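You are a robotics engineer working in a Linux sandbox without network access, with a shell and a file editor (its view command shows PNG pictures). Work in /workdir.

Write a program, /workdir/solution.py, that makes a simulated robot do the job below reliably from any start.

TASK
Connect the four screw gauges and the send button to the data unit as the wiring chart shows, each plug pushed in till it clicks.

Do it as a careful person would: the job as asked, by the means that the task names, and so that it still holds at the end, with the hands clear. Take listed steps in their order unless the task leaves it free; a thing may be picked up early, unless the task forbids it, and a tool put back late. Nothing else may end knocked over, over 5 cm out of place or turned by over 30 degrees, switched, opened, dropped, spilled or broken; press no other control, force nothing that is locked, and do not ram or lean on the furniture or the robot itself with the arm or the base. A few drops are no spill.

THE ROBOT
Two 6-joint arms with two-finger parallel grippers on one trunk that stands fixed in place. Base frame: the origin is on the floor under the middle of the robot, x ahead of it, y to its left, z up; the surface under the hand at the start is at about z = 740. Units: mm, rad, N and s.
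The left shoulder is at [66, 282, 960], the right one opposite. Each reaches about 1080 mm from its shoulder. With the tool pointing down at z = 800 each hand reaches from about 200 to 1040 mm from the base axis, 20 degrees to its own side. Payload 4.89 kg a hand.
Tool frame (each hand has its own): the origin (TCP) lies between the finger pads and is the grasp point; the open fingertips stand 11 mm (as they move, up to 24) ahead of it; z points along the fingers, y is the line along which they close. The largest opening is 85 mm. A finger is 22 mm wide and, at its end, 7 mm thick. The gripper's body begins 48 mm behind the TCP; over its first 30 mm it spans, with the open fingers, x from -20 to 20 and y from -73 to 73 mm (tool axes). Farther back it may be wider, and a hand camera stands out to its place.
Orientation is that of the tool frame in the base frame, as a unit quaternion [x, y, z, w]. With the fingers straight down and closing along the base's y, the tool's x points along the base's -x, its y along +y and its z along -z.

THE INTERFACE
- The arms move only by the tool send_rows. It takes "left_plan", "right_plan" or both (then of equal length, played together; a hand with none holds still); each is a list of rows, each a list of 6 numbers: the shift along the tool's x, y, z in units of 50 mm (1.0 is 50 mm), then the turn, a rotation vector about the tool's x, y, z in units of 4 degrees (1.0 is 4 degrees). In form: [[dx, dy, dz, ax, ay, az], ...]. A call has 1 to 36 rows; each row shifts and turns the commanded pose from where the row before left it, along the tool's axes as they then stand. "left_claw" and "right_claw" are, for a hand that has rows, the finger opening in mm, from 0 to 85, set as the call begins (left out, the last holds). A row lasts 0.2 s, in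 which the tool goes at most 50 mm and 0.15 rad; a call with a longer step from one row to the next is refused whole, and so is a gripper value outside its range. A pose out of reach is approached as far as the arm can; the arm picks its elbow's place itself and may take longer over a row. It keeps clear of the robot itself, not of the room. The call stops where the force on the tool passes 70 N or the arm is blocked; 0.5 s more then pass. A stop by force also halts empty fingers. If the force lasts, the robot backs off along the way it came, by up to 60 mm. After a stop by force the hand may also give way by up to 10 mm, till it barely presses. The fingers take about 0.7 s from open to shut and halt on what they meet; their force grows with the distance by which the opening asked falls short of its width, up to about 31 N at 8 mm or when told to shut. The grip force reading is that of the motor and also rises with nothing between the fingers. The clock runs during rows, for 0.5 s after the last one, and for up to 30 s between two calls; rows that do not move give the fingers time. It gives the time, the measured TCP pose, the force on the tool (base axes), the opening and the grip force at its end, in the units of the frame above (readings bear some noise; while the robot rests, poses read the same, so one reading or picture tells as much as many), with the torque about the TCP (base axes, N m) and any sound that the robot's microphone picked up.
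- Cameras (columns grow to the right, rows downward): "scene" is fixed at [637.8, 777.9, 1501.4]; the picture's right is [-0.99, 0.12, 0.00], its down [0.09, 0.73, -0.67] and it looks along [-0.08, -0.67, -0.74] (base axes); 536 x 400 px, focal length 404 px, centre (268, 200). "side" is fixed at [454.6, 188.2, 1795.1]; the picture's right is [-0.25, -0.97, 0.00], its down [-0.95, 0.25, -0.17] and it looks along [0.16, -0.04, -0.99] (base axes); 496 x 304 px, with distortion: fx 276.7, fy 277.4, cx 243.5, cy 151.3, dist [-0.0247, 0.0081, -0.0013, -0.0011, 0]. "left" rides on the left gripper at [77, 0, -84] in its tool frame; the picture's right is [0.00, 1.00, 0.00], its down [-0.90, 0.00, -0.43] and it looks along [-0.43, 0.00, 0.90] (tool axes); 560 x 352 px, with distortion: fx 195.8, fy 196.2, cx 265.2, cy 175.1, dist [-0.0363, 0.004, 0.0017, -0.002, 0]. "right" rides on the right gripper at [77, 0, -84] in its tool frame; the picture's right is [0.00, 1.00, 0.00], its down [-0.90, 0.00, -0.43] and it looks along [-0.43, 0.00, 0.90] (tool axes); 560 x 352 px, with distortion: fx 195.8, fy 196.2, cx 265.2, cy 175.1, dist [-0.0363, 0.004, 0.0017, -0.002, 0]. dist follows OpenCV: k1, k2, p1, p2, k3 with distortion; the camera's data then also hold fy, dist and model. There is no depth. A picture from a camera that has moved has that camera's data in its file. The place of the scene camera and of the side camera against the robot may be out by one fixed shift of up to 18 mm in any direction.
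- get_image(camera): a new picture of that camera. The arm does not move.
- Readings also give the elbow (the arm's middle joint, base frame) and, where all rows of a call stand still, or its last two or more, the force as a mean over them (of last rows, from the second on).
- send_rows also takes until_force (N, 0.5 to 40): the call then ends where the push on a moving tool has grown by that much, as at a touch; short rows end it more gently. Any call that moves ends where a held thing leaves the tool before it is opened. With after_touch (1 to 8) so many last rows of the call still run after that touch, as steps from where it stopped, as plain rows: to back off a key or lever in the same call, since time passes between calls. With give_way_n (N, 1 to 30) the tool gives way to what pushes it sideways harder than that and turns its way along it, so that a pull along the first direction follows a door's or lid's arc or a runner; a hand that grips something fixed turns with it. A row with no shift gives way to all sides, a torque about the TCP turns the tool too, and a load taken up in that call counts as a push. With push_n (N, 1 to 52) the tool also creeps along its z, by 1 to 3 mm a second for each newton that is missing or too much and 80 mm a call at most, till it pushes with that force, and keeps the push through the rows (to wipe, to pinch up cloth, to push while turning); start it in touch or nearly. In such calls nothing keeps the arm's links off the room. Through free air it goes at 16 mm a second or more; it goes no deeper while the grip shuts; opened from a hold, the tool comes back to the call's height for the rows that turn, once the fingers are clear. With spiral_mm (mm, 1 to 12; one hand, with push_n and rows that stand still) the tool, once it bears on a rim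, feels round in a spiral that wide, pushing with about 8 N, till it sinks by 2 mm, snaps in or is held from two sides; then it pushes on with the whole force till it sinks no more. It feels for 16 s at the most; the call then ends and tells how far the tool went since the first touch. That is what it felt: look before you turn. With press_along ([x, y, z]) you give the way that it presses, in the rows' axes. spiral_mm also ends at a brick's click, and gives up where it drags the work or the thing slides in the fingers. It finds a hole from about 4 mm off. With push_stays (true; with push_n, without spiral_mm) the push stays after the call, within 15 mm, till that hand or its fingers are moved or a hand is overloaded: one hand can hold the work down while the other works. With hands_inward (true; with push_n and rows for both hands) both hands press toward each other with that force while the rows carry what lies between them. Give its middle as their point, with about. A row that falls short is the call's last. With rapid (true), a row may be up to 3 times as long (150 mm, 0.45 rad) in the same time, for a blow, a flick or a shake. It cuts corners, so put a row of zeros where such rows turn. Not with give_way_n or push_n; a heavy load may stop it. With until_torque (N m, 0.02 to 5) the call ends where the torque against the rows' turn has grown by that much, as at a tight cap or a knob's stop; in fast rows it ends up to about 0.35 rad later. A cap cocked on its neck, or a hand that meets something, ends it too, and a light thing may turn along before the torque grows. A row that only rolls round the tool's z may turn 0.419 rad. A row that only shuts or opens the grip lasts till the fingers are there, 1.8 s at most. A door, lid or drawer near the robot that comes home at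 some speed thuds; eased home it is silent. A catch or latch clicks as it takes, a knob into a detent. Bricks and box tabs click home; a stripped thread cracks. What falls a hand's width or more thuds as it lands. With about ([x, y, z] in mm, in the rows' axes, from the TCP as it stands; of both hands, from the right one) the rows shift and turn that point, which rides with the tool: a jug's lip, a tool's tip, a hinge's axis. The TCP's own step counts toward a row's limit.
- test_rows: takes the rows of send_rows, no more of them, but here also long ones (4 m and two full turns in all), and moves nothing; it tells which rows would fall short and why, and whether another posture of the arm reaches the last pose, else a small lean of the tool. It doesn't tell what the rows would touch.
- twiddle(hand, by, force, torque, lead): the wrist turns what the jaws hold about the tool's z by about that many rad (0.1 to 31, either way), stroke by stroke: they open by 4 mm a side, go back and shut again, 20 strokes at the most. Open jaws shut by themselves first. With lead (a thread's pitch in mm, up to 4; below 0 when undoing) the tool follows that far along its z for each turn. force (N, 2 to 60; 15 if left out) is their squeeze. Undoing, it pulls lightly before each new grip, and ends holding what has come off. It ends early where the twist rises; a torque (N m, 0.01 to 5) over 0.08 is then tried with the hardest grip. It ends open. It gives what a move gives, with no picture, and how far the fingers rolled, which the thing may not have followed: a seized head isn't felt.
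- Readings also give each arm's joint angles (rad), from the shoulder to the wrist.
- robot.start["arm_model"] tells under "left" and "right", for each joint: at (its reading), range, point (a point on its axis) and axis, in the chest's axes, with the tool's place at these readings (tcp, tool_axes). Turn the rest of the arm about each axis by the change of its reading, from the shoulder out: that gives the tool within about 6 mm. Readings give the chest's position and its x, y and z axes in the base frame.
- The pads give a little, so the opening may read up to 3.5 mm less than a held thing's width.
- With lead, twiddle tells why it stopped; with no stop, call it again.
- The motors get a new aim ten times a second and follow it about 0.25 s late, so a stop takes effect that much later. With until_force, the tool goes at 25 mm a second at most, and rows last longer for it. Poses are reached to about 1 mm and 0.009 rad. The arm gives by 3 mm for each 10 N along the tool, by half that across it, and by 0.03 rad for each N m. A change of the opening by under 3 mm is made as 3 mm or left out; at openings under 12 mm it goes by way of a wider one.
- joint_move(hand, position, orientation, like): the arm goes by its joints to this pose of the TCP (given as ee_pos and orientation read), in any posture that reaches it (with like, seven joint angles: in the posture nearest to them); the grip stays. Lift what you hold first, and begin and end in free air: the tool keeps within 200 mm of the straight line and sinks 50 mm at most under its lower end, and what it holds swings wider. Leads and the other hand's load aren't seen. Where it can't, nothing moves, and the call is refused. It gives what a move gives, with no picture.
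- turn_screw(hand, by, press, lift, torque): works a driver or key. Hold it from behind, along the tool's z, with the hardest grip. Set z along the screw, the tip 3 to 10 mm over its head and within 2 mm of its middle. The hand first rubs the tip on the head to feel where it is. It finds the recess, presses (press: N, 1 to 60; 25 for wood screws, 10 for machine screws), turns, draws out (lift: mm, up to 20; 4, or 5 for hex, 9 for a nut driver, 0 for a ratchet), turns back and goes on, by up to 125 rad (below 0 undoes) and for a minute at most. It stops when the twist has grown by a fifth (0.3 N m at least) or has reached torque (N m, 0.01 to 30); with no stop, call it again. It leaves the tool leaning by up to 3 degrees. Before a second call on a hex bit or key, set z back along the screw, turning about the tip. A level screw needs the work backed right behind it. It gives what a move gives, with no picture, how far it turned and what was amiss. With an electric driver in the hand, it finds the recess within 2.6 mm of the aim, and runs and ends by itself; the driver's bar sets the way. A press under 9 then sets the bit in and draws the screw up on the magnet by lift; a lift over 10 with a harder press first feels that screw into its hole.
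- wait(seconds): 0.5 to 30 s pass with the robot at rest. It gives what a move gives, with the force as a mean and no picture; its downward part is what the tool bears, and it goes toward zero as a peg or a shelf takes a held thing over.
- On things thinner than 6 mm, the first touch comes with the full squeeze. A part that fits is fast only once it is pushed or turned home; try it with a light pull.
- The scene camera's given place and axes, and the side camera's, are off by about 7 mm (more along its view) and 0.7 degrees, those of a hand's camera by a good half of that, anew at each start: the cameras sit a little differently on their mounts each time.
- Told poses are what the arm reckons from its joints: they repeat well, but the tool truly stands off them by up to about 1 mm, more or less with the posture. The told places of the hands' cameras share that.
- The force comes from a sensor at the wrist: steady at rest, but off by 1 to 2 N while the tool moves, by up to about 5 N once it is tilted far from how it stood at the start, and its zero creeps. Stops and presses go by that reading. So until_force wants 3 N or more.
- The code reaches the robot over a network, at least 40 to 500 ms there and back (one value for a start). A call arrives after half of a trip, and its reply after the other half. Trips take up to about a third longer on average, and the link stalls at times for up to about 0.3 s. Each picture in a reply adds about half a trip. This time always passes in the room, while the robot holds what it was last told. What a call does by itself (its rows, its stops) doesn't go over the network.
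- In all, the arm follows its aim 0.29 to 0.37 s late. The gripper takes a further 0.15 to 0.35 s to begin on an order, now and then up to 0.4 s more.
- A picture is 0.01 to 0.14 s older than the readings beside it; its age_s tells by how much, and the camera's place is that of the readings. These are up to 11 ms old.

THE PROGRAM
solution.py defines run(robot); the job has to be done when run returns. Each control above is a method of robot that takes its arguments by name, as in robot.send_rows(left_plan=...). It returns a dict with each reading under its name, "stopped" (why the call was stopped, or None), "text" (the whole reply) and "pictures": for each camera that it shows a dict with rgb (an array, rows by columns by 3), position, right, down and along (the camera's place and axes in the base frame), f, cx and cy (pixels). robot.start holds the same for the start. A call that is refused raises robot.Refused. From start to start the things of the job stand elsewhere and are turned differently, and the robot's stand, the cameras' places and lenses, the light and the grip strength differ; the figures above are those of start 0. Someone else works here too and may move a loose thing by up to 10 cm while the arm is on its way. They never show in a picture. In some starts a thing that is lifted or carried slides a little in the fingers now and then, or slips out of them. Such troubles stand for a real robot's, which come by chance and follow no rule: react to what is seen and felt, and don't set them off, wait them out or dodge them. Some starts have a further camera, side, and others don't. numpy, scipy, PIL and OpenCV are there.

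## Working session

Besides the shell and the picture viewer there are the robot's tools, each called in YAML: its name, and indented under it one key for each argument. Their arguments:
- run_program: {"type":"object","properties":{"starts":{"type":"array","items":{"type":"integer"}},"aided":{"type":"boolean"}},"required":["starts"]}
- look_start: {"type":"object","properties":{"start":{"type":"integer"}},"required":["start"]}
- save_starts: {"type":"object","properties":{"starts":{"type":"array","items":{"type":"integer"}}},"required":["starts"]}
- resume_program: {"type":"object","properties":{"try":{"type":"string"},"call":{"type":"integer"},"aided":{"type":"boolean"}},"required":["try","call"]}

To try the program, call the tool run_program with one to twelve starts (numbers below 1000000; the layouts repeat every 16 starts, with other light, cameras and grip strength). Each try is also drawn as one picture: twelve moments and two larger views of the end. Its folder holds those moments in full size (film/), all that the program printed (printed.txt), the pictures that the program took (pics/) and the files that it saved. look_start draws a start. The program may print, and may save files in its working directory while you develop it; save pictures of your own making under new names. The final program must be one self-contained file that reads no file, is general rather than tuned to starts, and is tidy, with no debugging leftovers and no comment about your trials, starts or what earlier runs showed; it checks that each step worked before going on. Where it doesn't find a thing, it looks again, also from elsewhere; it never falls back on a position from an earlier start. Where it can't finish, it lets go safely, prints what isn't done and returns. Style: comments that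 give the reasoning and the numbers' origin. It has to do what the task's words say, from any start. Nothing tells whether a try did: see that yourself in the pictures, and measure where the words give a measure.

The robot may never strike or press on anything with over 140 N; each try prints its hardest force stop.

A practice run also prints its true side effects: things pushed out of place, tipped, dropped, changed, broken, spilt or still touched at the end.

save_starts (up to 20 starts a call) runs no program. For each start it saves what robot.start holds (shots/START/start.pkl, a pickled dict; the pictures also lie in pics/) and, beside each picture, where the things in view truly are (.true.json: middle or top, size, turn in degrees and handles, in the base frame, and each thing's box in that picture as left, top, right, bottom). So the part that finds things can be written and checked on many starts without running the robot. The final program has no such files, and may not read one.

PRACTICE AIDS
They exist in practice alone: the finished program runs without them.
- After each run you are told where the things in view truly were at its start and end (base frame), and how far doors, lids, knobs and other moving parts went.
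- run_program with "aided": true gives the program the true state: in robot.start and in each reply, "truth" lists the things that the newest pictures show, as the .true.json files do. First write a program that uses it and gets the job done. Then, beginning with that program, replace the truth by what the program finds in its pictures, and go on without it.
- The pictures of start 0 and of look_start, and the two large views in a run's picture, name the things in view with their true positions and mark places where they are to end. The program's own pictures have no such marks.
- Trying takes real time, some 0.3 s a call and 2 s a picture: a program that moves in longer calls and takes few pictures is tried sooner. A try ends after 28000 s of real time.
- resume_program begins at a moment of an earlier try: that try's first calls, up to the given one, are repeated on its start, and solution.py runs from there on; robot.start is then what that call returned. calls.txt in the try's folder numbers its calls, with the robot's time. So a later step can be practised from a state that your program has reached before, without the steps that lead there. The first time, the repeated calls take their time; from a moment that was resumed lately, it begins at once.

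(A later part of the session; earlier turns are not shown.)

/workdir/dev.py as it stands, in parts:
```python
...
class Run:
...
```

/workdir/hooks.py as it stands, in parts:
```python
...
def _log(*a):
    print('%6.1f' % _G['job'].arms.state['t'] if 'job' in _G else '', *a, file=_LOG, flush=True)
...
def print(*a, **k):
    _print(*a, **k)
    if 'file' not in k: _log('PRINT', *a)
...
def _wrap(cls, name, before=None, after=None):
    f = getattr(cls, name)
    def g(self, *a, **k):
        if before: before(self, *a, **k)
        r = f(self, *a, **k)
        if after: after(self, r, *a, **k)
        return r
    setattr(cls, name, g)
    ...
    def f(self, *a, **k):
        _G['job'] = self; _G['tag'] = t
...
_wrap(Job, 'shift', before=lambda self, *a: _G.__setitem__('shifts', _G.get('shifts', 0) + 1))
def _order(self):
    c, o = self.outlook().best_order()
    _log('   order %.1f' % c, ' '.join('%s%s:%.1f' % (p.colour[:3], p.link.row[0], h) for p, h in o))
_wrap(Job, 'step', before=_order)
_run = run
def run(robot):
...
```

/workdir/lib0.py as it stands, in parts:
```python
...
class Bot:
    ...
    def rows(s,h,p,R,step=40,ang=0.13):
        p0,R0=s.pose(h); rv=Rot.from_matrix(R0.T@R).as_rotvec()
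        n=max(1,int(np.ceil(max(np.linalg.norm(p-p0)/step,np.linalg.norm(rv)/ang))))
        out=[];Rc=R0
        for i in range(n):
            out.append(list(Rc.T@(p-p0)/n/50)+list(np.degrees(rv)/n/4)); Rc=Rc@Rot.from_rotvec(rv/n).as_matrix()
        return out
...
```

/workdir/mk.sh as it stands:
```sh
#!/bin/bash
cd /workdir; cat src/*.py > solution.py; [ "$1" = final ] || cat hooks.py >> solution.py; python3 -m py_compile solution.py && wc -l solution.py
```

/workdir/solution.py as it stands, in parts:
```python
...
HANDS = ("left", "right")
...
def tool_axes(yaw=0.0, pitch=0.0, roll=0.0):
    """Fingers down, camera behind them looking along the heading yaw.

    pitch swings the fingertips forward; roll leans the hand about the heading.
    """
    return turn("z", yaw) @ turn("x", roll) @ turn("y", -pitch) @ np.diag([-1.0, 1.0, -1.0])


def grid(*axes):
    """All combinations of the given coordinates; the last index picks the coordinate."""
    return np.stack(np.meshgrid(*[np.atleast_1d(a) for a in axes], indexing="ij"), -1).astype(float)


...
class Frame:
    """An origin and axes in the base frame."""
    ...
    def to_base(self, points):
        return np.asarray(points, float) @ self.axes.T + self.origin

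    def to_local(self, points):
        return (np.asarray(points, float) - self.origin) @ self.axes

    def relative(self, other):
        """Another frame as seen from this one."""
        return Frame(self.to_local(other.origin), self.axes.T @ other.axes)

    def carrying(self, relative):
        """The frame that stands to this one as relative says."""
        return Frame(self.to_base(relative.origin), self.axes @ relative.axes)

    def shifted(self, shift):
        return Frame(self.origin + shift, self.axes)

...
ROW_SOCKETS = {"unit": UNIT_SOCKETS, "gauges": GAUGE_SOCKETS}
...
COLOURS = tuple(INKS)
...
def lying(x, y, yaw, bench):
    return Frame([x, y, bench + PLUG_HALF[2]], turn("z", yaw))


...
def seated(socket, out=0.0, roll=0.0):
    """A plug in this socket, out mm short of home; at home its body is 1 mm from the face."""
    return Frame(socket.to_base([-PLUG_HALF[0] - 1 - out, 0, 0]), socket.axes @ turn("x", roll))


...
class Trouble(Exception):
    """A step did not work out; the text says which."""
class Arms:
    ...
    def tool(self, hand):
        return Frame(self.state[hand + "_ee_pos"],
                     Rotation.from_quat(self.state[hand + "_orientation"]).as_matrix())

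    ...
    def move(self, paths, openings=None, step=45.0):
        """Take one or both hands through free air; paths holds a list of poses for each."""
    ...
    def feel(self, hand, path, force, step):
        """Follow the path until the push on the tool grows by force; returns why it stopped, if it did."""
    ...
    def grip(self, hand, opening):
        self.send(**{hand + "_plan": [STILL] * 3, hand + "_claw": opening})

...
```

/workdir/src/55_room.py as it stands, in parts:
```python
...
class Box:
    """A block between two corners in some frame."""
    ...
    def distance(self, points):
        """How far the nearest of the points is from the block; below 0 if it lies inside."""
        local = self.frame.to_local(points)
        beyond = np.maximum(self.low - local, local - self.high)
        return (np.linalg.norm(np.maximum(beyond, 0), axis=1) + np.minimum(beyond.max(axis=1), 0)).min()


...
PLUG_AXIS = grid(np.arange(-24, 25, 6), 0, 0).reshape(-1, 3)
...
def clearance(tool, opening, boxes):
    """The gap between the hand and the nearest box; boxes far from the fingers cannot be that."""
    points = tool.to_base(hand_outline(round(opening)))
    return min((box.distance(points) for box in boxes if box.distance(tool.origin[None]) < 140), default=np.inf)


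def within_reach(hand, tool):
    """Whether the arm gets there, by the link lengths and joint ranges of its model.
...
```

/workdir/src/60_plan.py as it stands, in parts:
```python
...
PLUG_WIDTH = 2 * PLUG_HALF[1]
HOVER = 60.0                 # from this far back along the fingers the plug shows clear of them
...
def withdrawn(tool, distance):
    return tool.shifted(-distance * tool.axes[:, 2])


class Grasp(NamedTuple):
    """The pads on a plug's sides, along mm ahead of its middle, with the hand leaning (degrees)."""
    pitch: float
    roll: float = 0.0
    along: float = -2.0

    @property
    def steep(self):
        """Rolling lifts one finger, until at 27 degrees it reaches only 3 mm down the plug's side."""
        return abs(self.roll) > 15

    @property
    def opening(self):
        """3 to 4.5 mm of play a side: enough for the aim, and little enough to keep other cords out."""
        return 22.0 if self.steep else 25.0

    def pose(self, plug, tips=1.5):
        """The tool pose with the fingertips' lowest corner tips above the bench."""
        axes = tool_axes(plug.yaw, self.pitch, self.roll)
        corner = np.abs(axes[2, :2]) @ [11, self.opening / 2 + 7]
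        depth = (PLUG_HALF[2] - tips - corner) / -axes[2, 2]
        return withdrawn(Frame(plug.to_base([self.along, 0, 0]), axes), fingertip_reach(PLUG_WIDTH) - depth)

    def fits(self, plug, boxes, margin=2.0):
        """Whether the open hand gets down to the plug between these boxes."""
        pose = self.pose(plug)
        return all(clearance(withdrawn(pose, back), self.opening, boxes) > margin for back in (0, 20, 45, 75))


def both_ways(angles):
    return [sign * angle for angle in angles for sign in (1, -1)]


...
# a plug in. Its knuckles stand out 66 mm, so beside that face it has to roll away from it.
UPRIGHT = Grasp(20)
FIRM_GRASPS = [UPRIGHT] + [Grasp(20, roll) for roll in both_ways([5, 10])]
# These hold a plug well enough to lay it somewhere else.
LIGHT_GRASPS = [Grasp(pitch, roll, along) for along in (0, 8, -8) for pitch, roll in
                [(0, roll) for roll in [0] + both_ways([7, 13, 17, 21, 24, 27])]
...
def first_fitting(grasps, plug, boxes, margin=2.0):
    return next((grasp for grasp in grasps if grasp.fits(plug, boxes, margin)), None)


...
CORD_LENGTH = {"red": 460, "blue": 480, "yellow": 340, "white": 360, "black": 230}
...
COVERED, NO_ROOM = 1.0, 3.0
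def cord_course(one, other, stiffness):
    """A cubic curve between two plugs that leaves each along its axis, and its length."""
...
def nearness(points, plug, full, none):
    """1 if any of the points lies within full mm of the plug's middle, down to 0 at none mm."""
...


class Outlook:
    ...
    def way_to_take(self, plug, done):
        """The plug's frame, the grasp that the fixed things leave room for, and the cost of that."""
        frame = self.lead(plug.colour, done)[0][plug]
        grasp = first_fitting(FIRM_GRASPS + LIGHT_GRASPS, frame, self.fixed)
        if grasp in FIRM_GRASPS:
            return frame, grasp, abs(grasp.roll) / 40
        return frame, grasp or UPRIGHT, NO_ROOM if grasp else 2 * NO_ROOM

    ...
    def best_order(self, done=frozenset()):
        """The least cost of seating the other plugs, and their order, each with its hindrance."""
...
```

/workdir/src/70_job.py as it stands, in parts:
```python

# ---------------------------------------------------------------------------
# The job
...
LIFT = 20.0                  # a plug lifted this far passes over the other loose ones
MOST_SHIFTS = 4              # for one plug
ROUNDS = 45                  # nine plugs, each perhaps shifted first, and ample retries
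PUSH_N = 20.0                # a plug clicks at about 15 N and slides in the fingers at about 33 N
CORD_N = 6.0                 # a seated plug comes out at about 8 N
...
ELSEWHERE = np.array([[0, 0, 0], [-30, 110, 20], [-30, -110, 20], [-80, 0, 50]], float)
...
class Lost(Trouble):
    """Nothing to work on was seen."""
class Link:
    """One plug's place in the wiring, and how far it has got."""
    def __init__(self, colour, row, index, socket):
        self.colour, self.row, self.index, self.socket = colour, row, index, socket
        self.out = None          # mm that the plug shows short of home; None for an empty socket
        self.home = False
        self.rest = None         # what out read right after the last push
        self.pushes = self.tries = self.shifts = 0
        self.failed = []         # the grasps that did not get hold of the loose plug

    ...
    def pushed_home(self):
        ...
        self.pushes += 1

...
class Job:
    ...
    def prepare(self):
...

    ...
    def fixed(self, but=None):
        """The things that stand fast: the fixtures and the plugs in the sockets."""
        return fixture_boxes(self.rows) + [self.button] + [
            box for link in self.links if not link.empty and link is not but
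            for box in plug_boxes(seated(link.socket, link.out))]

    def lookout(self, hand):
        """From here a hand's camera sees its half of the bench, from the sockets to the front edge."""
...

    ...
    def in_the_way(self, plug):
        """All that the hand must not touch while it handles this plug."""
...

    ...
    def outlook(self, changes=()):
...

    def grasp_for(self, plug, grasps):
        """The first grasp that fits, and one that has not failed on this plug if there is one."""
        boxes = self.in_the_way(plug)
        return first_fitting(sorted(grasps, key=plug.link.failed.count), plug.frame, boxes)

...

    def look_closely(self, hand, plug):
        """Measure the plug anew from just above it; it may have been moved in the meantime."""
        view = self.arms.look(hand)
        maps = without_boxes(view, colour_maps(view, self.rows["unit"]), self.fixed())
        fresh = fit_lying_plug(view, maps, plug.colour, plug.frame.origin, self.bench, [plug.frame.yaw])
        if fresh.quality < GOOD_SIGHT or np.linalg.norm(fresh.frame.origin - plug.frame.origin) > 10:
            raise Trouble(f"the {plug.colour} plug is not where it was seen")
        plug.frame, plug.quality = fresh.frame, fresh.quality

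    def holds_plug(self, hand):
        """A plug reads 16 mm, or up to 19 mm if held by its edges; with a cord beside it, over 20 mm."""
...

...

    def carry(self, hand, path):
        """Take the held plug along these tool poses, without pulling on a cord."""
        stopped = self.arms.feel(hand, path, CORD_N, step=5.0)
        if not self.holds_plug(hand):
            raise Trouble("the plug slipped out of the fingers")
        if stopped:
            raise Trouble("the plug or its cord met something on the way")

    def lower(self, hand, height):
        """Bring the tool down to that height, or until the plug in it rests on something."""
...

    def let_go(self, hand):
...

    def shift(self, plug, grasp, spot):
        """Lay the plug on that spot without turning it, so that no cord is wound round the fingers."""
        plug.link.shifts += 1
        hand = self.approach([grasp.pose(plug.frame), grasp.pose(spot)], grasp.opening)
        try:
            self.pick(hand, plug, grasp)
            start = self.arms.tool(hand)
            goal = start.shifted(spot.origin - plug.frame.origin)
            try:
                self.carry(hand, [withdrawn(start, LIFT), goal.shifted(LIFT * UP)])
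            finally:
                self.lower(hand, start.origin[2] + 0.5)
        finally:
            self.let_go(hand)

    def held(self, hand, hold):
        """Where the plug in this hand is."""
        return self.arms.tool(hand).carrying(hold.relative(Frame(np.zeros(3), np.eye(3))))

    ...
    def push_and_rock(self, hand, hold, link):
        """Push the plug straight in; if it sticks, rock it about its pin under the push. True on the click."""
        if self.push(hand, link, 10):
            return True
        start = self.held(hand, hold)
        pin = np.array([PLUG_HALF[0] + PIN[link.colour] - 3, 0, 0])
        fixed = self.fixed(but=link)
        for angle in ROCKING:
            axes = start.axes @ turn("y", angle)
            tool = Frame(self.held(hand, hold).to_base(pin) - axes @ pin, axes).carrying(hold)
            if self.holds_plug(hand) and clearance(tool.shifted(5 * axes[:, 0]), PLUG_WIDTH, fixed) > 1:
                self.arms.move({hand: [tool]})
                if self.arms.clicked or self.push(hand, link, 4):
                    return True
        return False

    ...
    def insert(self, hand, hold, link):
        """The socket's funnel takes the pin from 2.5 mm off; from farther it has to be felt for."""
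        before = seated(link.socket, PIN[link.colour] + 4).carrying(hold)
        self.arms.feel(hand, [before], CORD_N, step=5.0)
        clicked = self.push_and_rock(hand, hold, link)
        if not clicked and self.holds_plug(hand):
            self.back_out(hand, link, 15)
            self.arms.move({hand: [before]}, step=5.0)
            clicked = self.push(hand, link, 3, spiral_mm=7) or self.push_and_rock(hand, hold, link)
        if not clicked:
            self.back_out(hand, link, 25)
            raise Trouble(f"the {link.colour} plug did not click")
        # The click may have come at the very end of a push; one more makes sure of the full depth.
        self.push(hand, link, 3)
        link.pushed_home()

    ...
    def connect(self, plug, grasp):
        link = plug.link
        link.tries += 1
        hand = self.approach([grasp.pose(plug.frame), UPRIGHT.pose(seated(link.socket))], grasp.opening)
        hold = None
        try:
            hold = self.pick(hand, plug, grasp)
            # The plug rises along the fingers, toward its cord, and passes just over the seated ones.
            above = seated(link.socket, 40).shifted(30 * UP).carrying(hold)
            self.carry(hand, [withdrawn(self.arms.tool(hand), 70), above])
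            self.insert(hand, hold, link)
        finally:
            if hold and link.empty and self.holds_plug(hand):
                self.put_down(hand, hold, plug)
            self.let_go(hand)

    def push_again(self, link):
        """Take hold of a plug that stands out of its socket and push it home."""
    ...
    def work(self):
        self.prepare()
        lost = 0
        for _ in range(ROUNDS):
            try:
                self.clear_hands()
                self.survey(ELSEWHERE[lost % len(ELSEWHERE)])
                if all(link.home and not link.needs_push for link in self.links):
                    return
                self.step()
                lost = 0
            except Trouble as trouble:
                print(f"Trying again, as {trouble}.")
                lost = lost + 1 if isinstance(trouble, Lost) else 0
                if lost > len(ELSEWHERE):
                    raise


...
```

```bash
cd /workdir && python3 - <<'E'
p='src/55_room.py';s=open(p).read()
s+='''

def hands_for(*poses):
    return [hand for hand in HANDS if all(within_reach(hand, pose) for pose in poses)]
'''
open(p,'w').write(s)

p='src/60_plan.py';s=open(p).read()
s=s.replace('''    along: float = -2.0
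''','''    along: float = -3.0
    flip: float = 0.0        # 180 puts the camera over the pin instead of the cord
''')
s=s.replace("tool_axes(plug.yaw, self.pitch, self.roll)","tool_axes(plug.yaw + self.flip, self.pitch, self.roll)")
a=s.index('LIGHT_GRASPS = ');b=s.index('# ------',a)
s=s[:a]+'''LEANS = ([(0, roll) for roll in [0] + both_ways([7, 13, 17, 21, 24, 27])]
         + list(itertools.product(both_ways([30]), [0] + both_ways([10]))))
LIGHT_GRASPS = [Grasp(*lean, along, flip) for along, flip in ((0, 0), (0, 180), (8, 0), (-8, 0)) for lean in LEANS]


def first_usable(grasps, plug, boxes, *poses):
    """The first grasp that fits between the boxes, for a hand that reaches these further poses too."""
    return next((grasp for grasp in grasps if hands_for(grasp.pose(plug), *poses) and grasp.fits(plug, boxes)), None)


def straight_pieces(points, bench):
    """Frames along the straight, lone pieces of a cord that was seen at these points."""
    for point in points[::6]:
        near = points[np.linalg.norm(points - point, axis=1) < 16, :2]
        if len(near) > 12:
            spread, axes = np.linalg.eigh(np.cov(near.T))
            if spread[0] < 2.5 ** 2 and spread[1] > 7 ** 2:
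                along = axes[:, 1] * np.sign(axes[0, 1] + 1e-9)
                yield lying(*near.mean(axis=0), np.degrees(np.arctan2(along[1], along[0])), bench)


'''+s[b:]
s=s.replace('''        grasp = first_fitting(FIRM_GRASPS + LIGHT_GRASPS, frame, self.fixed)
        if grasp in FIRM_GRASPS:
            return frame, grasp, abs(grasp.roll) / 40
''','''        grasp = first_usable(FIRM_GRASPS, frame, self.fixed, plug.link.pose)
        if grasp:
            return frame, grasp, abs(grasp.roll) / 40
        grasp = first_usable(LIGHT_GRASPS, frame, self.fixed)
''')
open(p,'w').write(s)

p='src/70_job.py';s=open(p).read()
s=s.replace('''        self.out = None          # mm that''','''        self.pose = UPRIGHT.pose(seated(socket))
        self.out = None          # mm that''')
s=s.replace("MOST_SHIFTS = 4              # for one plug\n","")
a=s.index('    def grasp_for(');b=s.index('    def look_closely')
s=s[:a]+'''    def grasp_for(self, plug, grasps, *poses):
        """The first usable grasp, and one that has not failed on this plug if there is one."""
        return first_usable(sorted(grasps, key=plug.link.failed.count), plug.frame, self.in_the_way(plug), *poses)

    def free_spots(self, plug, start, grasp):
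        """The places, nearest first, to which the plug can be shifted and where it can be taken firmly."""
        unit, fixed, boxes = self.rows["unit"], self.fixed(), self.in_the_way(plug)
        lifted = withdrawn(grasp.pose(start), LIFT)
        # A plug that points back at the robot is beyond the wrist's roll, so it is turned crosswise.
        turned = lying(*start.origin[:2], np.clip(start.yaw, -110, 110), self.bench)
        shifts = grid(np.arange(-165, 31, 15), np.arange(-75, 76, 25), 0).reshape(-1, 3) @ unit.axes.T
        for shift in sorted(shifts, key=np.linalg.norm):
            spot = turned.shifted(shift)
            if (unit.to_local(spot.origin)[0] > -250          # 40 mm short of the bench's edge
                    and hands_for(grasp.pose(start), grasp.pose(spot))
                    and all(cord_course(spot, end, 60)[1] < CORD_LENGTH[plug.colour] for end in self.anchors(plug.colour))
                    and all(box.distance(spot.to_base(PLUG_AXIS)) > 10 for box in boxes)
                    and UPRIGHT.fits(spot, boxes, 6) and grasp.fits(spot, boxes, 4)
                    and all(clearance(lifted.shifted(part * shift), PLUG_WIDTH, fixed) > 2 for part in (0.2, 0.45, 0.7))):
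                yield spot

    def try_to_shift(self, plug, cost):
        """Lay the plug somewhere else if that makes the rest of the job clearly cheaper than cost."""
        grasp = self.grasp_for(plug, FIRM_GRASPS + LIGHT_GRASPS)
        if grasp is None or len(plug.link.failed) >= MOST_FAILURES:
            return False
        # Far shifts drag the cord over other things, so 100 mm count as half a covered plug.
        costs = {spot: self.outlook({plug: spot}).best_order()[0] + np.linalg.norm(spot.origin - plug.frame.origin) / 200
                 for spot in self.free_spots(plug, plug.frame, grasp)}
        # Each further shift of the same plug has to promise more.
        if min(costs.values(), default=cost) > cost - min(0.3 + 0.4 * plug.link.shifts, 1.5):
            return False
        self.shift(plug, grasp, min(costs, key=costs.get))
        return True

    def try_to_pull(self, link, plug=None):
        """Draw a plug that is hemmed in, or not seen at all, into the open by its cord."""
        boxes, anchors = self.in_the_way(None), self.anchors(link.colour)
        foreign = np.concatenate([self.cords[colour] for colour in COLOURS if colour != link.colour])
        start = anchors[0] if anchors else link.socket

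        def away(piece):
            """Roughly the way from the plug to this piece of its cord."""
            return piece.origin - plug.frame.origin if plug else start.origin - piece.origin

        pieces = sorted(straight_pieces(self.cords[link.colour], self.bench),
                        key=lambda piece: np.linalg.norm(away(piece)) * (1 if plug else -1))
        for piece in pieces:
            # A cord comes down to the bench within 130 mm of a seated plug.
            if (all(np.linalg.norm(piece.origin - end.origin) > 130 for end in anchors)
                    and not nearness(foreign, piece, 0, 22) and first_usable([CORD_GRASP], piece, boxes)):
                along = piece.axes[:, 0] * np.sign(piece.axes[:, 0] @ away(piece))
                inward = np.clip(-170 - self.rows["unit"].to_local(piece.origin)[0], -60, 60)
                self.pull(link, piece, 60 * along * (along[0] < 0.5) + inward * self.rows["unit"].axes[:, 0])
                return True
        return False

    def step(self, looked_around):
        """Do the one thing that is best done next."""
        for link in self.links:
            if link.needs_push:
                return self.push_again(link)
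        cost, order = self.outlook().best_order()
        plugs = [plug for plug, _ in order]
        hindered = [plug for plug, hindrance in order if hindrance > 0.7 * COVERED]
        beside = [plug for plug in plugs if plug not in hindered
                  and any(np.linalg.norm(plug.frame.origin - other.frame.origin) < 70 for other in hindered)]
        stuck = [plug for plug in plugs if len(plug.link.failed) >= MOST_FAILURES
                 or not first_usable(FIRM_GRASPS + LIGHT_GRASPS, plug.frame, self.fixed())]
        if (any(self.try_to_shift(plug, cost) for plug in hindered + beside)
                or any(self.try_to_pull(plug.link, plug) for plug in stuck)):
            return None
        # A plug that keeps failing waits until the others have changed the lie of the cords.
        for plug in sorted(plugs, key=lambda p: p.link.tries // 2):
            grasp = self.grasp_for(plug, FIRM_GRASPS, plug.link.pose)
            if grasp:
                return self.connect(plug, grasp)
        seen = {plug.link: plug for plug in plugs}
        if looked_around and any(self.try_to_pull(link, seen.get(link)) for link in self.links if link.empty):
            return None
        raise Lost("no plug shows that can be taken")

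    # ----- handling plugs -----

    def approach(self, poses, opening):
        """Take a hand that reaches all the poses to just above the first, and the other one well aside."""
        middle = np.mean([row.origin[1] for row in self.rows.values()])
        hands = hands_for(*poses)
        if not hands:
            raise Trouble("neither hand reaches that far")
        hand = hands[0] if poses[-1].origin[1] > middle else hands[-1]
        other = HANDS[hand == "left"]
        rest, sides = self.lookout(other), [pose.origin[1] for pose in poses]
        y = max(rest.origin[1], max(sides) + 400) if other == "left" else min(rest.origin[1], min(sides) - 400)
        parked = Frame([min(rest.origin[0], 600), y, rest.origin[2] + 30], rest.axes)
        self.arms.move({hand: [withdrawn(poses[0], HOVER)], other: [parked]}, {hand: opening})
        return hand

'''+s[b:]
s=s.replace('''    def carry(self, hand, path):
        """Take the held plug along these tool poses, without pulling on a cord."""
        stopped = self.arms.feel(hand, path, CORD_N, step=5.0)''','''    def carry(self, hand, path, force=CORD_N):
        """Take the held plug along these tool poses, without pulling on a cord."""
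        stopped = self.arms.feel(hand, path, force, step=5.0)''')
s=s.replace('''        """Lay the plug on that spot without turning it, so that no cord is wound round the fingers."""''','''        """Lay the plug on that spot."""''')
s=s.replace("goal = start.shifted(spot.origin - plug.frame.origin)","goal = spot.carrying(plug.frame.relative(start))")
s=s.replace('''    def held(self''','''    def pull(self, link, piece, shift):
        """Pinch this piece of a cord and move it by shift, as far as it follows lightly."""
        link.failed.clear()
        pose = CORD_GRASP.pose(piece, 0.5)
        hand = self.approach([pose], CORD_GRASP.opening)
        try:
            if self.arms.feel(hand, [pose], 4, step=3.0):
                self.arms.move({hand: [withdrawn(self.arms.tool(hand), 1.2)]})
            self.arms.grip(hand, 0)
            if not 1.5 < self.arms.opening(hand) < 7:
                raise Trouble(f"the fingers did not close on the {link.colour} cord alone")
            lifted = withdrawn(self.arms.tool(hand), LIFT)
            self.arms.feel(hand, [lifted, lifted.shifted(shift)], CORD_N, step=5.0)
            self.lower(hand, pose.origin[2] + 2)
        finally:
            self.let_go(hand)

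    def held(self''')
s=s.replace('''            tool = Frame(self.held(hand, hold).to_base(pin) - axes @ pin, axes).carrying(hold)
            if self.holds_plug(hand) and clearance(tool.shifted(5 * axes[:, 0]), PLUG_WIDTH, fixed) > 1:
                self.arms.move({hand: [tool]})
''','''            now, home = (Frame(plug.to_base(pin) - axes @ pin, axes).carrying(hold)
                         for plug in (self.held(hand, hold), seated(link.socket)))
            if self.holds_plug(hand) and clearance(home, PLUG_WIDTH, fixed) > 1:
                self.arms.move({hand: [now]})
''')
s=s.replace("PIN[link.colour] + 4)","PIN[link.colour] + 7)")
s=s.replace("UPRIGHT.pose(seated(link.socket))], grasp.opening)","link.pose], grasp.opening)")
s=s.replace("            self.carry(hand, [withdrawn(self.arms.tool(hand), 70), above])\n","""            # A cord that has caught on something may need a little more pull at the next tries.
            self.carry(hand, [withdrawn(self.arms.tool(hand), 70), above], CORD_N + 3 * min(link.tries - 1, 3))
""")
s=s.replace("seated(link.socket, link.out))\n        pose","seated(link.socket, max(link.out, 0)))\n        pose")
s=s.replace("                self.step()\n","                self.step(looked_around=lost >= len(ELSEWHERE))\n")
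s=s.replace("ROUNDS = 45 ","MOST_FAILURES = 4            # after so many missed grasps a plug is pulled to a new place by its cord\nROUNDS = 45 ")
open(p,'w').write(s)
p='src/60_plan.py';s=open(p).read()
s=s.replace("UPRIGHT = Grasp(20)\n","UPRIGHT = Grasp(20)\nCORD_GRASP = Grasp(0, along=0)\n")
open(p,'w').write(s)
p='hooks.py';s=open(p).read()
s=s.replace("def _order(self):","def _order(self, **k):")
s=s.replace("_run = run","_wrap(Job, 'pull', before=lambda self, l, p, s: _log('PULL', l.colour, self.rows['unit'].to_local(p.origin)[:2], round(p.yaw), s))\n_run = run")
open(p,'w').write(s)
E
cat > inject.py <<'E'
"""append to solution.py a prepare() that restores a run's calibration and the seated links at a time"""
from dev import *
R=Run(sys.argv[1]);t=float(sys.argv[2])
home=[m for m in R.meta if m['t']<=t+0.05][-1]['home']
open('solution.py','a').write(f'''
def _prep(self):
    self.rows={{n:Frame(*f) for n,f in { {n:(f.origin.tolist(),f.axes.tolist()) for n,f in R.rows.items()} }.items()}}
    self.arms.mount={{h:np.array(m) for h,m in { {h:m.tolist() for h,m in R.d['mount'].items()} }.items()}}
    self.links=[Link(c,n,i,Frame(self.rows[n].to_base(ROW_SOCKETS[n][i]),self.rows[n].axes)) for c,n,i in {[(c,n,int(i)) for c,n,i in R.d['links']]}]
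    self.button=Box(Frame({R.d['button'].tolist()},self.rows['unit'].axes),[-38,-38,-25],[38,38,40])
    for l,h in zip(self.links,{[bool(h) for h in home]}):
        if h: l.tries=1;l.pushed_home()
Job.prepare=_prep
''')
L=[l for l in open(f'runs/{sys.argv[1]}/calls.txt')]
print(*[l[:90] for l in L if f' {t:.1f}' in l or f'={t:.1f}' in l][:4],sep='\n')
E
./mk.sh; tail -3 runs/015_start16/calls.txt | cut -c1-150; grep SURVEY runs/015_start16/log.txt | tail -6 | cut -c1-70;  grep SURVEY runs/015_start25/log.txt | tail -6 | cut -c1-70
```

```text
1529 solution.py
210 462.0 s send_rows
211 462.1 s get_image
212 462.3 s get_image
 414.4 SURVEY yellow(-228,7,-108 q0.92) || redg:-0.1/90 blug:0.3/88 ye
 450.2 SURVEY white(-9,-93,-57 q0.57) || redg:-0.1/90 blug:-0.1/87 yel
 453.6 SURVEY white(-8,-96,-59 q0.75) || 
 457.1 SURVEY  || 
 459.5 SURVEY  || 
 462.0 SURVEY white(-9,-92,-56 q0.56) || redg:-0.3/90 blug:-0.2/88 yel
 604.2 SURVEY yellow(-207,363,98 q0.89) red(-35,345,108 q0.84) || blug
 638.2 SURVEY red(-35,344,108 q0.84) || blug:0.0/86 yelg:0.9/87 whig:0
 641.0 SURVEY red(-36,350,110 q0.89) || 
 644.4 SURVEY red(-37,350,107 q0.87) || 
 647.8 SURVEY red(-35,343,107 q0.79) || 
 650.4 SURVEY red(-35,344,108 q0.84) || blug:0.0/87 yelg:1.0/88 whig:0
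```

```bash
cd /workdir && ls && cat mk.sh && wc -l src/* && cat src/10_base.py src/50_robot.py src/55_room.py
```

```text
__pycache__
collect.py
cordfit.py
crop.py
dev.py
exp1.py
geo.py
hooks.py
inject.py
lg.sh
lib0.py
mk.sh
mont.py
offline.py
old
pics
runs
shots
show.py
solution.py
src
st.py
start0
t1.py
t_cal.py
t_chart.py
t_lay.py
t_plug.py
t_sv.py
top.py
v
#!/bin/bash
cd /workdir; cat src/*.py > solution.py; [ "$1" = final ] || cat hooks.py >> solution.py; python3 -m py_compile solution.py && wc -l solution.py
  144 src/10_base.py
   44 src/20_fixtures.py
   55 src/22_sockets.py
   34 src/24_calibrate.py
   84 src/30_chart.py
  214 src/40_plugs.py
   91 src/50_robot.py
   79 src/55_room.py
  179 src/60_plan.py
  518 src/70_job.py
 1442 total
import functools
import itertools
from typing import NamedTuple

import cv2
import numpy as np
from scipy import ndimage
from scipy.optimize import least_squares, linear_sum_assignment
from scipy.spatial import ConvexHull
from scipy.spatial.transform import Rotation

# ---------------------------------------------------------------------------
# Sizes of the things (mm), measured by triangulation from the hand cameras
# ---------------------------------------------------------------------------
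NOMINAL_BENCH = 740.0        # from the robot's description; refined when calibrating
SOCKET_HEIGHT = 45.0         # socket axes above the bench
UNIT_PITCH = 44.0            # between the data unit's five sockets
GAUGE_PITCH = 70.0           # between the four gauges' sockets

HANDS = ("left", "right")
UP = np.array([0.0, 0.0, 1.0])


def turn(axis, degrees):
    return Rotation.from_euler(axis, degrees, degrees=True).as_matrix()


def tool_axes(yaw=0.0, pitch=0.0, roll=0.0):
    """Fingers down, camera behind them looking along the heading yaw.

    pitch swings the fingertips forward; roll leans the hand about the heading.
    """
    return turn("z", yaw) @ turn("x", roll) @ turn("y", -pitch) @ np.diag([-1.0, 1.0, -1.0])


def grid(*axes):
    """All combinations of the given coordinates; the last index picks the coordinate."""
    return np.stack(np.meshgrid(*[np.atleast_1d(a) for a in axes], indexing="ij"), -1).astype(float)


def correlation(samples, pattern):
    """Normalised correlation along the last axis; unseen samples (NaN) lower the score."""
    seen = np.isfinite(samples)
    count = np.maximum(seen.sum(-1, keepdims=True), 1)
    a = np.where(seen, samples, 0.0)
    b = seen * pattern
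    a = (a - a.sum(-1, keepdims=True) / count) * seen
    b = (b - b.sum(-1, keepdims=True) / count) * seen
    score = (a * b).sum(-1) / np.sqrt((a * a).sum(-1) * (b * b).sum(-1) + 1e-6)
    return score * np.sqrt(seen.mean(-1))


class Frame:
    """An origin and axes in the base frame."""

    def __init__(self, origin, axes):
        self.origin, self.axes = np.array(origin, float), np.array(axes, float)

    def to_base(self, points):
        return np.asarray(points, float) @ self.axes.T + self.origin

    def to_local(self, points):
        return (np.asarray(points, float) - self.origin) @ self.axes

    def relative(self, other):
        """Another frame as seen from this one."""
        return Frame(self.to_local(other.origin), self.axes.T @ other.axes)

    def carrying(self, relative):
        """The frame that stands to this one as relative says."""
        return Frame(self.to_base(relative.origin), self.axes @ relative.axes)

    def shifted(self, shift):
        return Frame(self.origin + shift, self.axes)

    @property
    def yaw(self):
        return np.degrees(np.arctan2(self.axes[1, 0], self.axes[0, 0]))


class View:
    """One picture of a hand camera, with the geometry to measure in it."""

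    def __init__(self, picture, tool, opening, mount):
        self.rgb = np.asarray(picture["rgb"], np.float32)
        self.tool, self.opening = tool, opening
        self.focal = np.array([picture["f"], picture.get("fy", picture["f"])])
        self.centre = np.array([picture["cx"], picture["cy"]])
        self.dist = np.asarray(picture.get("dist", np.zeros(5)), float)
        axes = np.column_stack([picture["right"], picture["down"], picture["along"]])
        self.told = Frame(picture["position"], Rotation.from_matrix(axes).as_matrix())
        self.remount(mount)

    def remount(self, mount):
        """Apply the camera's offset (mm, rad) from its told place."""
        self.camera = Frame(self.told.to_base(mount[:3]),
                            self.told.axes @ Rotation.from_rotvec(mount[3:]).as_matrix())

    def project(self, points):
        local = self.camera.to_local(points)
        depth = np.maximum(local[..., 2], 1e-3)
        # The lens model folds back far outside the picture, so such points are held at its rim.
        x, y = np.clip(local[..., 0] / depth, -2.2, 2.2), np.clip(local[..., 1] / depth, -2.2, 2.2)
        k1, k2, p1, p2, k3 = self.dist
        r2 = x * x + y * y
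        radial = 1 + r2 * (k1 + r2 * (k2 + r2 * k3))
        u = x * radial + 2 * p1 * x * y + p2 * (r2 + 2 * x * x)
        v = y * radial + p1 * (r2 + 2 * y * y) + 2 * p2 * x * y
        return np.stack([u, v], -1) * self.focal + self.centre

    def hand_mask(self):
        """The pixels that the hand's own fingers may cover."""
        mask = np.zeros(self.rgb.shape[:2], np.uint8)
        inner = self.opening / 2
        tip = fingertip_reach(self.opening)
        for side in (-1, 1):
            pad = grid([-12, 12], side * np.array([inner - 1, inner + 13]), [tip + 1, -20])
            links = grid([-20, 20], side * np.array([inner - 1, inner + 36]), [-16, -45])
            knuckle = grid([-20, 20], side * np.array([inner + 36, 80]), [-30, -70])
            palm = grid([-22, 22], side * np.array([0, 80]), [-46, -70])
            for part in (pad, np.concatenate([links, knuckle]), palm):
                outline = self.project(self.tool.to_base(part.reshape(-1, 3)))
                cv2.fillConvexPoly(mask, cv2.convexHull(np.round(outline).astype(np.int32)), 1)
        return mask

    def without_hand(self, image, margin=0):
        """A float copy of an image of this view, with NaN where the hand is."""
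        image = image.astype(np.float32)
        image[cv2.dilate(self.hand_mask(), np.ones((2 * margin + 1,) * 2, np.uint8)) > 0] = np.nan
        return image

    def sample(self, image, points):
        """The image's values at points of the base frame; NaN outside the picture."""
        pixels = self.project(points).astype(np.float32)
        flat = pixels.reshape(-1, 2)
        width = 1024
        padded = np.resize(flat, (-(-len(flat) // width), width, 2))
        values = cv2.remap(image, padded, None, cv2.INTER_LINEAR, borderValue=[np.nan] * 4)
        return values.reshape(-1, *image.shape[2:])[:len(flat)].reshape(pixels.shape[:-1] + image.shape[2:])


def fingertip_reach(opening):
    """How far the fingertips stand ahead of the TCP: 24 mm shut, 11 mm fully open."""
    return 24.0 - 13.0 * (opening / 85.0) ** 2.4


# ---------------------------------------------------------------------------
# Moving and looking
# ---------------------------------------------------------------------------
ROW_MM, ROW_DEGREES = 50.0, 4.0      # the units of a row
STILL = [0.0] * 6


class Trouble(Exception):
    """A step did not work out; the text says which."""


class Arms:
    """The two arms, driven by poses in the base frame."""

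    def __init__(self, robot):
        self.robot = robot
        self.state = robot.start
        self.mount = {hand: np.zeros(6) for hand in HANDS}

    def tool(self, hand):
        return Frame(self.state[hand + "_ee_pos"],
                     Rotation.from_quat(self.state[hand + "_orientation"]).as_matrix())

    def opening(self, hand):
        return self.state[hand + "_gripper_width"]

    @property
    def clicked(self):
        """Whether the microphone heard a plug snap in during the last call."""
        return "snap" in str(self.state.get("heard"))

    def send(self, **orders):
        self.state = self.robot.send_rows(**orders)
        return self.state["stopped"]

    def plan(self, hand, path, step=45.0):
        """Rows along straight lines through the poses of path."""
        rows, here = [], self.tool(hand)
        for goal in path:
            shift = goal.origin - here.origin
            spin = Rotation.from_matrix(here.axes.T @ goal.axes).as_rotvec()
            count = int(max(np.linalg.norm(shift) / step, np.linalg.norm(spin) / 0.14)) + 1
            for k in range(count):
                axes = here.axes @ Rotation.from_rotvec(spin * k / count).as_matrix()
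                rows.append([float(value) / count for value in
                             np.r_[shift @ axes / ROW_MM, np.degrees(spin) / ROW_DEGREES]])
            here = goal
        return rows

    def move(self, paths, openings=None, step=45.0):
        """Take one or both hands through free air; paths holds a list of poses for each."""
        plans = {hand: self.plan(hand, path, step) for hand, path in paths.items()}
        # One still row at the end lets the arm settle before a picture is taken.
        length = max(map(len, plans.values())) + 1
        claws = {hand + "_claw": width for hand, width in (openings or {}).items()}
        for first in range(0, length, 36):
            part = {hand + "_plan": (rows + [STILL] * length)[first:min(first + 36, length)]
                    for hand, rows in plans.items()}
            stopped = self.send(**part, **claws)
            if stopped:
                raise Trouble("a move was stopped: " + stopped)

    def feel(self, hand, path, force, step):
        """Follow the path until the push on the tool grows by force; returns why it stopped, if it did."""
        rows = self.plan(hand, path, step)
        for first in range(0, len(rows), 36):
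            stopped = self.send(**{hand + "_plan": rows[first:first + 36]}, until_force=force)
            if stopped:
                return stopped
        return None

    def grip(self, hand, opening):
        self.send(**{hand + "_plan": [STILL] * 3, hand + "_claw": opening})

    def look(self, hand):
        picture = self.robot.get_image(camera=hand)["pictures"][hand]
        return View(picture, self.tool(hand), self.opening(hand), self.mount[hand])


CAMERA_IN_TOOL = np.array([77.0, 0.0, -84.0])


def aim_camera(target, distance, axes, sight=12.0):
    """The tool pose that shows target at that distance, sight degrees off the fingers' direction.

    The fingertips appear 39 degrees off that direction, so smaller angles are in clear view.
    """
    ray = axes @ np.array([-np.sin(np.radians(sight)), 0.0, np.cos(np.radians(sight))])
    return Frame(target - distance * ray - axes @ CAMERA_IN_TOOL, axes)


# ---------------------------------------------------------------------------
# Room for the hand
# ---------------------------------------------------------------------------
class Box:
    """A block between two corners in some frame."""

    def __init__(self, frame, low, high):
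        self.frame, self.low, self.high = frame, np.array(low, float), np.array(high, float)

    def corners(self):
        return self.frame.to_base(grid(*zip(self.low, self.high)).reshape(-1, 3))

    def distance(self, points):
        """How far the nearest of the points is from the block; below 0 if it lies inside."""
        local = self.frame.to_local(points)
        beyond = np.maximum(self.low - local, local - self.high)
        return (np.linalg.norm(np.maximum(beyond, 0), axis=1) + np.minimum(beyond.max(axis=1), 0)).min()


def fixture_boxes(rows):
    """The unit's case and the gauges' base plate, blocks and dials."""
    unit, gauges = rows["unit"], rows["gauges"]
    return [Box(unit, [0, -114, -45], [110, 114, 56]),
            Box(gauges, [-6, -142, -45], [120, 142, -30]),
            Box(gauges, [0, -135, -45], [120, 135, 37]),
            Box(gauges, [21, -140, 37], [120, 140, 230])]


PLUG_AXIS = grid(np.arange(-24, 25, 6), 0, 0).reshape(-1, 3)


def plug_boxes(frame):
    """A plug's body, and the pin and sleeve on its axis."""
    return [Box(frame, -PLUG_HALF, PLUG_HALF), Box(frame, [-CORD_EXIT, -3, -3], [24, 3, 3])]


@functools.lru_cache
def hand_outline(opening):
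    """Points on the skin of the hand in its tool frame, from the robot's description and pictures."""
    tip, inner = fingertip_reach(opening), opening / 2
    stations = [-100, -70, -24, -10, 0, tip - 7, tip]
    widths = [62, 66, inner + 31, inner + 20, inner + 12, inner + 10, inner + 7]
    points = []
    for z in np.linspace(tip, -100, 26):
        # The pads are 22 mm wide, the inner links 40 mm and the outer links 28 mm.
        for y in np.linspace(inner, np.interp(z, stations, widths), 3 if z > 0 else 6):
            deep = 11 if z > -10 else 20 if y < inner + 25 else 14
            points += [grid(np.linspace(-deep, deep, 5), [y, -y], z).reshape(-1, 3)]
    angles = np.arange(24) * np.pi / 12
    points += [np.column_stack([45 * np.cos(angles), 45 * np.sin(angles), np.full(24, z)])
               for z in range(-100, -300, -15)]
    points += [grid([-55, 65, 102], np.arange(-30, 31, 15), [-84, -102, -120]).reshape(-1, 3)]   # case, camera
    return np.concatenate(points)


def clearance(tool, opening, boxes):
    """The gap between the hand and the nearest box; boxes far from the fingers cannot be that."""
    points = tool.to_base(hand_outline(round(opening)))
    return min((box.distance(points) for box in boxes if box.distance(tool.origin[None]) < 140), default=np.inf)


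def within_reach(hand, tool):
    """Whether the arm gets there, by the link lengths and joint ranges of its model.

    The arms turn about (60, +-420) at a height of 960. The wrist lies 242 mm behind the TCP,
    100 mm ahead of the forearm's end and 127 mm aside; upper arm and forearm span 817 mm.
    The hand rolls 175 degrees either way from the arm's own direction.
    """
    wrist = tool.to_base([0, 0, -242]) - [60, 420 if hand == "left" else -420, 960]
    radial = np.sqrt(max(wrist[0] ** 2 + wrist[1] ** 2 - 127 ** 2, 0))
    heading = np.arctan2(-tool.axes[0, 1], tool.axes[1, 1])
    roll = np.degrees(heading - np.arctan2(wrist[1], wrist[0]))
    return np.hypot(radial - 100, wrist[2]) < 795 and abs(roll) < 165


def hands_for(*poses):
    return [hand for hand in HANDS if all(within_reach(hand, pose) for pose in poses)]
```

```bash
cd /workdir && cat src/60_plan.py
```

```text
# ---------------------------------------------------------------------------
# Ways to take a plug
# ---------------------------------------------------------------------------
PLUG_WIDTH = 2 * PLUG_HALF[1]
HOVER = 60.0                 # from this far back along the fingers the plug shows clear of them
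CORD_CLEAR = 5.5             # fingertips this high above the bench pass over a 4.5 mm cord


def withdrawn(tool, distance):
    return tool.shifted(-distance * tool.axes[:, 2])


class Grasp(NamedTuple):
    """The pads on a plug's sides, along mm ahead of its middle, with the hand leaning (degrees)."""
    pitch: float
    roll: float = 0.0
    along: float = -3.0
    flip: float = 0.0        # 180 puts the camera over the pin instead of the cord

    @property
    def steep(self):
        """Rolling lifts one finger, until at 27 degrees it reaches only 3 mm down the plug's side."""
        return abs(self.roll) > 15

    @property
    def opening(self):
        """3 to 4.5 mm of play a side: enough for the aim, and little enough to keep other cords out."""
        return 22.0 if self.steep else 25.0

    def pose(self, plug, tips=1.5):
        """The tool pose with the fingertips' lowest corner tips above the bench."""
        axes = tool_axes(plug.yaw + self.flip, self.pitch, self.roll)
        corner = np.abs(axes[2, :2]) @ [11, self.opening / 2 + 7]
        depth = (PLUG_HALF[2] - tips - corner) / -axes[2, 2]
        return withdrawn(Frame(plug.to_base([self.along, 0, 0]), axes), fingertip_reach(PLUG_WIDTH) - depth)

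    def fits(self, plug, boxes, margin=2.0):
        """Whether the open hand gets down to the plug between these boxes."""
        pose = self.pose(plug)
        return all(clearance(withdrawn(pose, back), self.opening, boxes) > margin for back in (0, 20, 45, 75))


def both_ways(angles):
    return [sign * angle for angle in angles for sign in (1, -1)]


# A pitch of 20 degrees keeps the hand off the sockets' face and the gauges' dials while it pushes
# a plug in. Its knuckles stand out 66 mm, so beside that face it has to roll away from it.
UPRIGHT = Grasp(20)
CORD_GRASP = Grasp(0, along=0)
FIRM_GRASPS = [UPRIGHT] + [Grasp(20, roll) for roll in both_ways([5, 10])]
# These hold a plug well enough to lay it somewhere else.
LEANS = ([(0, roll) for roll in [0] + both_ways([7, 13, 17, 21, 24, 27])]
         + list(itertools.product(both_ways([30]), [0] + both_ways([10]))))
LIGHT_GRASPS = [Grasp(*lean, along, flip) for along, flip in ((0, 0), (0, 180), (8, 0), (-8, 0)) for lean in LEANS]


def first_usable(grasps, plug, boxes, *poses):
    """The first grasp that fits between the boxes, for a hand that reaches these further poses too."""
    return next((grasp for grasp in grasps if hands_for(grasp.pose(plug), *poses) and grasp.fits(plug, boxes)), None)


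def straight_pieces(points, bench):
    """Frames along the straight, lone pieces of a cord that was seen at these points."""
    for point in points[::6]:
        near = points[np.linalg.norm(points - point, axis=1) < 16, :2]
        if len(near) > 12:
            spread, axes = np.linalg.eigh(np.cov(near.T))
            if spread[0] < 2.5 ** 2 and spread[1] > 7 ** 2:
                along = axes[:, 1] * np.sign(axes[0, 1] + 1e-9)
                yield lying(*near.mean(axis=0), np.degrees(np.arctan2(along[1], along[0])), bench)


# ---------------------------------------------------------------------------
# Choosing the order
# ---------------------------------------------------------------------------
CORD_LENGTH = {"red": 460, "blue": 480, "yellow": 340, "white": 360, "black": 230}
# What stands in the way of taking a plug, weighed: a cord on top of it gets between the
# fingers and is wound up as the plug turns, and without room for the hand it cannot be taken.
COVERED, NO_ROOM = 1.0, 3.0


def cord_course(one, other, stiffness):
    """A cubic curve between two plugs that leaves each along its axis, and its length."""
    t = np.linspace(0, 1, 60)[:, None]
    near, far = [-CORD_EXIT, 0, 0], [-CORD_EXIT - stiffness, 0, 0]
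    points = ((1 - t) ** 3 * one.to_base(near) + 3 * t * (1 - t) ** 2 * one.to_base(far)
              + 3 * t ** 2 * (1 - t) * other.to_base(far) + t ** 3 * other.to_base(near))
    return points, np.linalg.norm(np.diff(points, axis=0), axis=1).sum()


def trailing(leader, follower, length):
    """Where a lead's other plug ends up: a cord that falls short drags it along its own axis."""
    for _ in range(50):
        if cord_course(leader, follower, 110)[1] < length:
            break
        follower = follower.shifted(-6 * follower.axes[:, 0])
    return follower


def slack_course(one, other, length):
    """The course of a cord of that length; slack bows it out. It is right to about 25 mm."""
    for stiffness in range(20, 260, 10):
        points, used = cord_course(one, other, stiffness)
        if used > length:
            break
    return points


def nearness(points, plug, full, none):
    """1 if any of the points lies within full mm of the plug's middle, down to 0 at none mm."""
    return 1 - ramp(np.linalg.norm(points[:, :2] - plug.origin[:2], axis=1).min(initial=none), full, none)


class Outlook:
    """How hard the loose plugs will be to take, depending on the order in which they go in.

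    A connected lead arches out over the bench, and a seated plug juts out over it. places holds
    each loose plug's frame, anchors the fixed ends of each lead, and cords the leads as seen.
    """

    def __init__(self, places, anchors, cords, fixed, row):
        self.places, self.anchors, self.cords, self.fixed, self.row = places, anchors, cords, fixed, row
        self.ends = {colour: frozenset(p for p in places if p.colour == colour) for colour in COLOURS}
        for name in ("lead", "way_to_take", "obstacle", "best_order"):
            setattr(self, name, functools.lru_cache(None)(getattr(self, name)))

    def lead(self, colour, done):
        """The frames of a lead's plugs and its cord's course, once the plugs in done are seated."""
        frames = {p: seated(p.link.socket) if p in done else self.places[p] for p in self.ends[colour]}
        moved = [p for p, frame in frames.items() if frame is not p.frame]
        if not moved or len(frames) + len(self.anchors[colour]) < 2:
            return frames, None
        for plug in frames.keys() - moved:
            frames[plug] = trailing(frames[moved[0]], plug.frame, CORD_LENGTH[colour])
        return frames, slack_course(*frames.values(), *self.anchors[colour], CORD_LENGTH[colour])

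    def way_to_take(self, plug, done):
        """The plug's frame, the grasp that the fixed things leave room for, and the cost of that."""
        frame = self.lead(plug.colour, done)[0][plug]
        grasp = first_usable(FIRM_GRASPS, frame, self.fixed, plug.link.pose)
        if grasp:
            return frame, grasp, abs(grasp.roll) / 40
        grasp = first_usable(LIGHT_GRASPS, frame, self.fixed)
        return frame, grasp or UPRIGHT, NO_ROOM if grasp else 2 * NO_ROOM

    def obstacle(self, plug, done, colour, others_done):
        """How much the lead of that colour is in the way of the plug."""
        frame, grasp, _ = self.way_to_take(plug, done)
        frames, course = self.lead(colour, others_done)
        boxes = [box for other, place in frames.items() for box in plug_boxes(place)
                 if other is not plug and np.linalg.norm(place.origin - frame.origin) < 130]
        if boxes and not grasp.fits(frame, boxes):
            return NO_ROOM
        if colour == plug.colour:
            return 0.0
        if course is not None:
            return COVERED * nearness(course, frame, 12, 42)
        if frame is plug.frame and colour in plug.under:
            return COVERED
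        return 0.3 * COVERED * nearness(self.cords[colour], frame, 12, 26)

    def hindrance(self, plug, done):
        own = done & self.ends[plug.colour]
        return self.way_to_take(plug, own)[2] + sum(self.obstacle(plug, own, colour, done & ends)
                                                    for colour, ends in self.ends.items())

    def best_order(self, done=frozenset()):
        """The least cost of seating the other plugs, and their order, each with its hindrance."""
        choices = []
        for plug in self.places.keys() - done:
            cost, order = self.best_order(done | {plug})
            hindrance = self.hindrance(plug, done)
            # Other things equal, near plugs go first: the cord of a far one sweeps over them.
            early = -self.row.to_local(self.places[plug].origin)[0] * len(order) / 5000
            choices.append((cost + hindrance + early, [(plug, hindrance)] + order))
        return min(choices, key=lambda choice: choice[0], default=(0.0, []))
```

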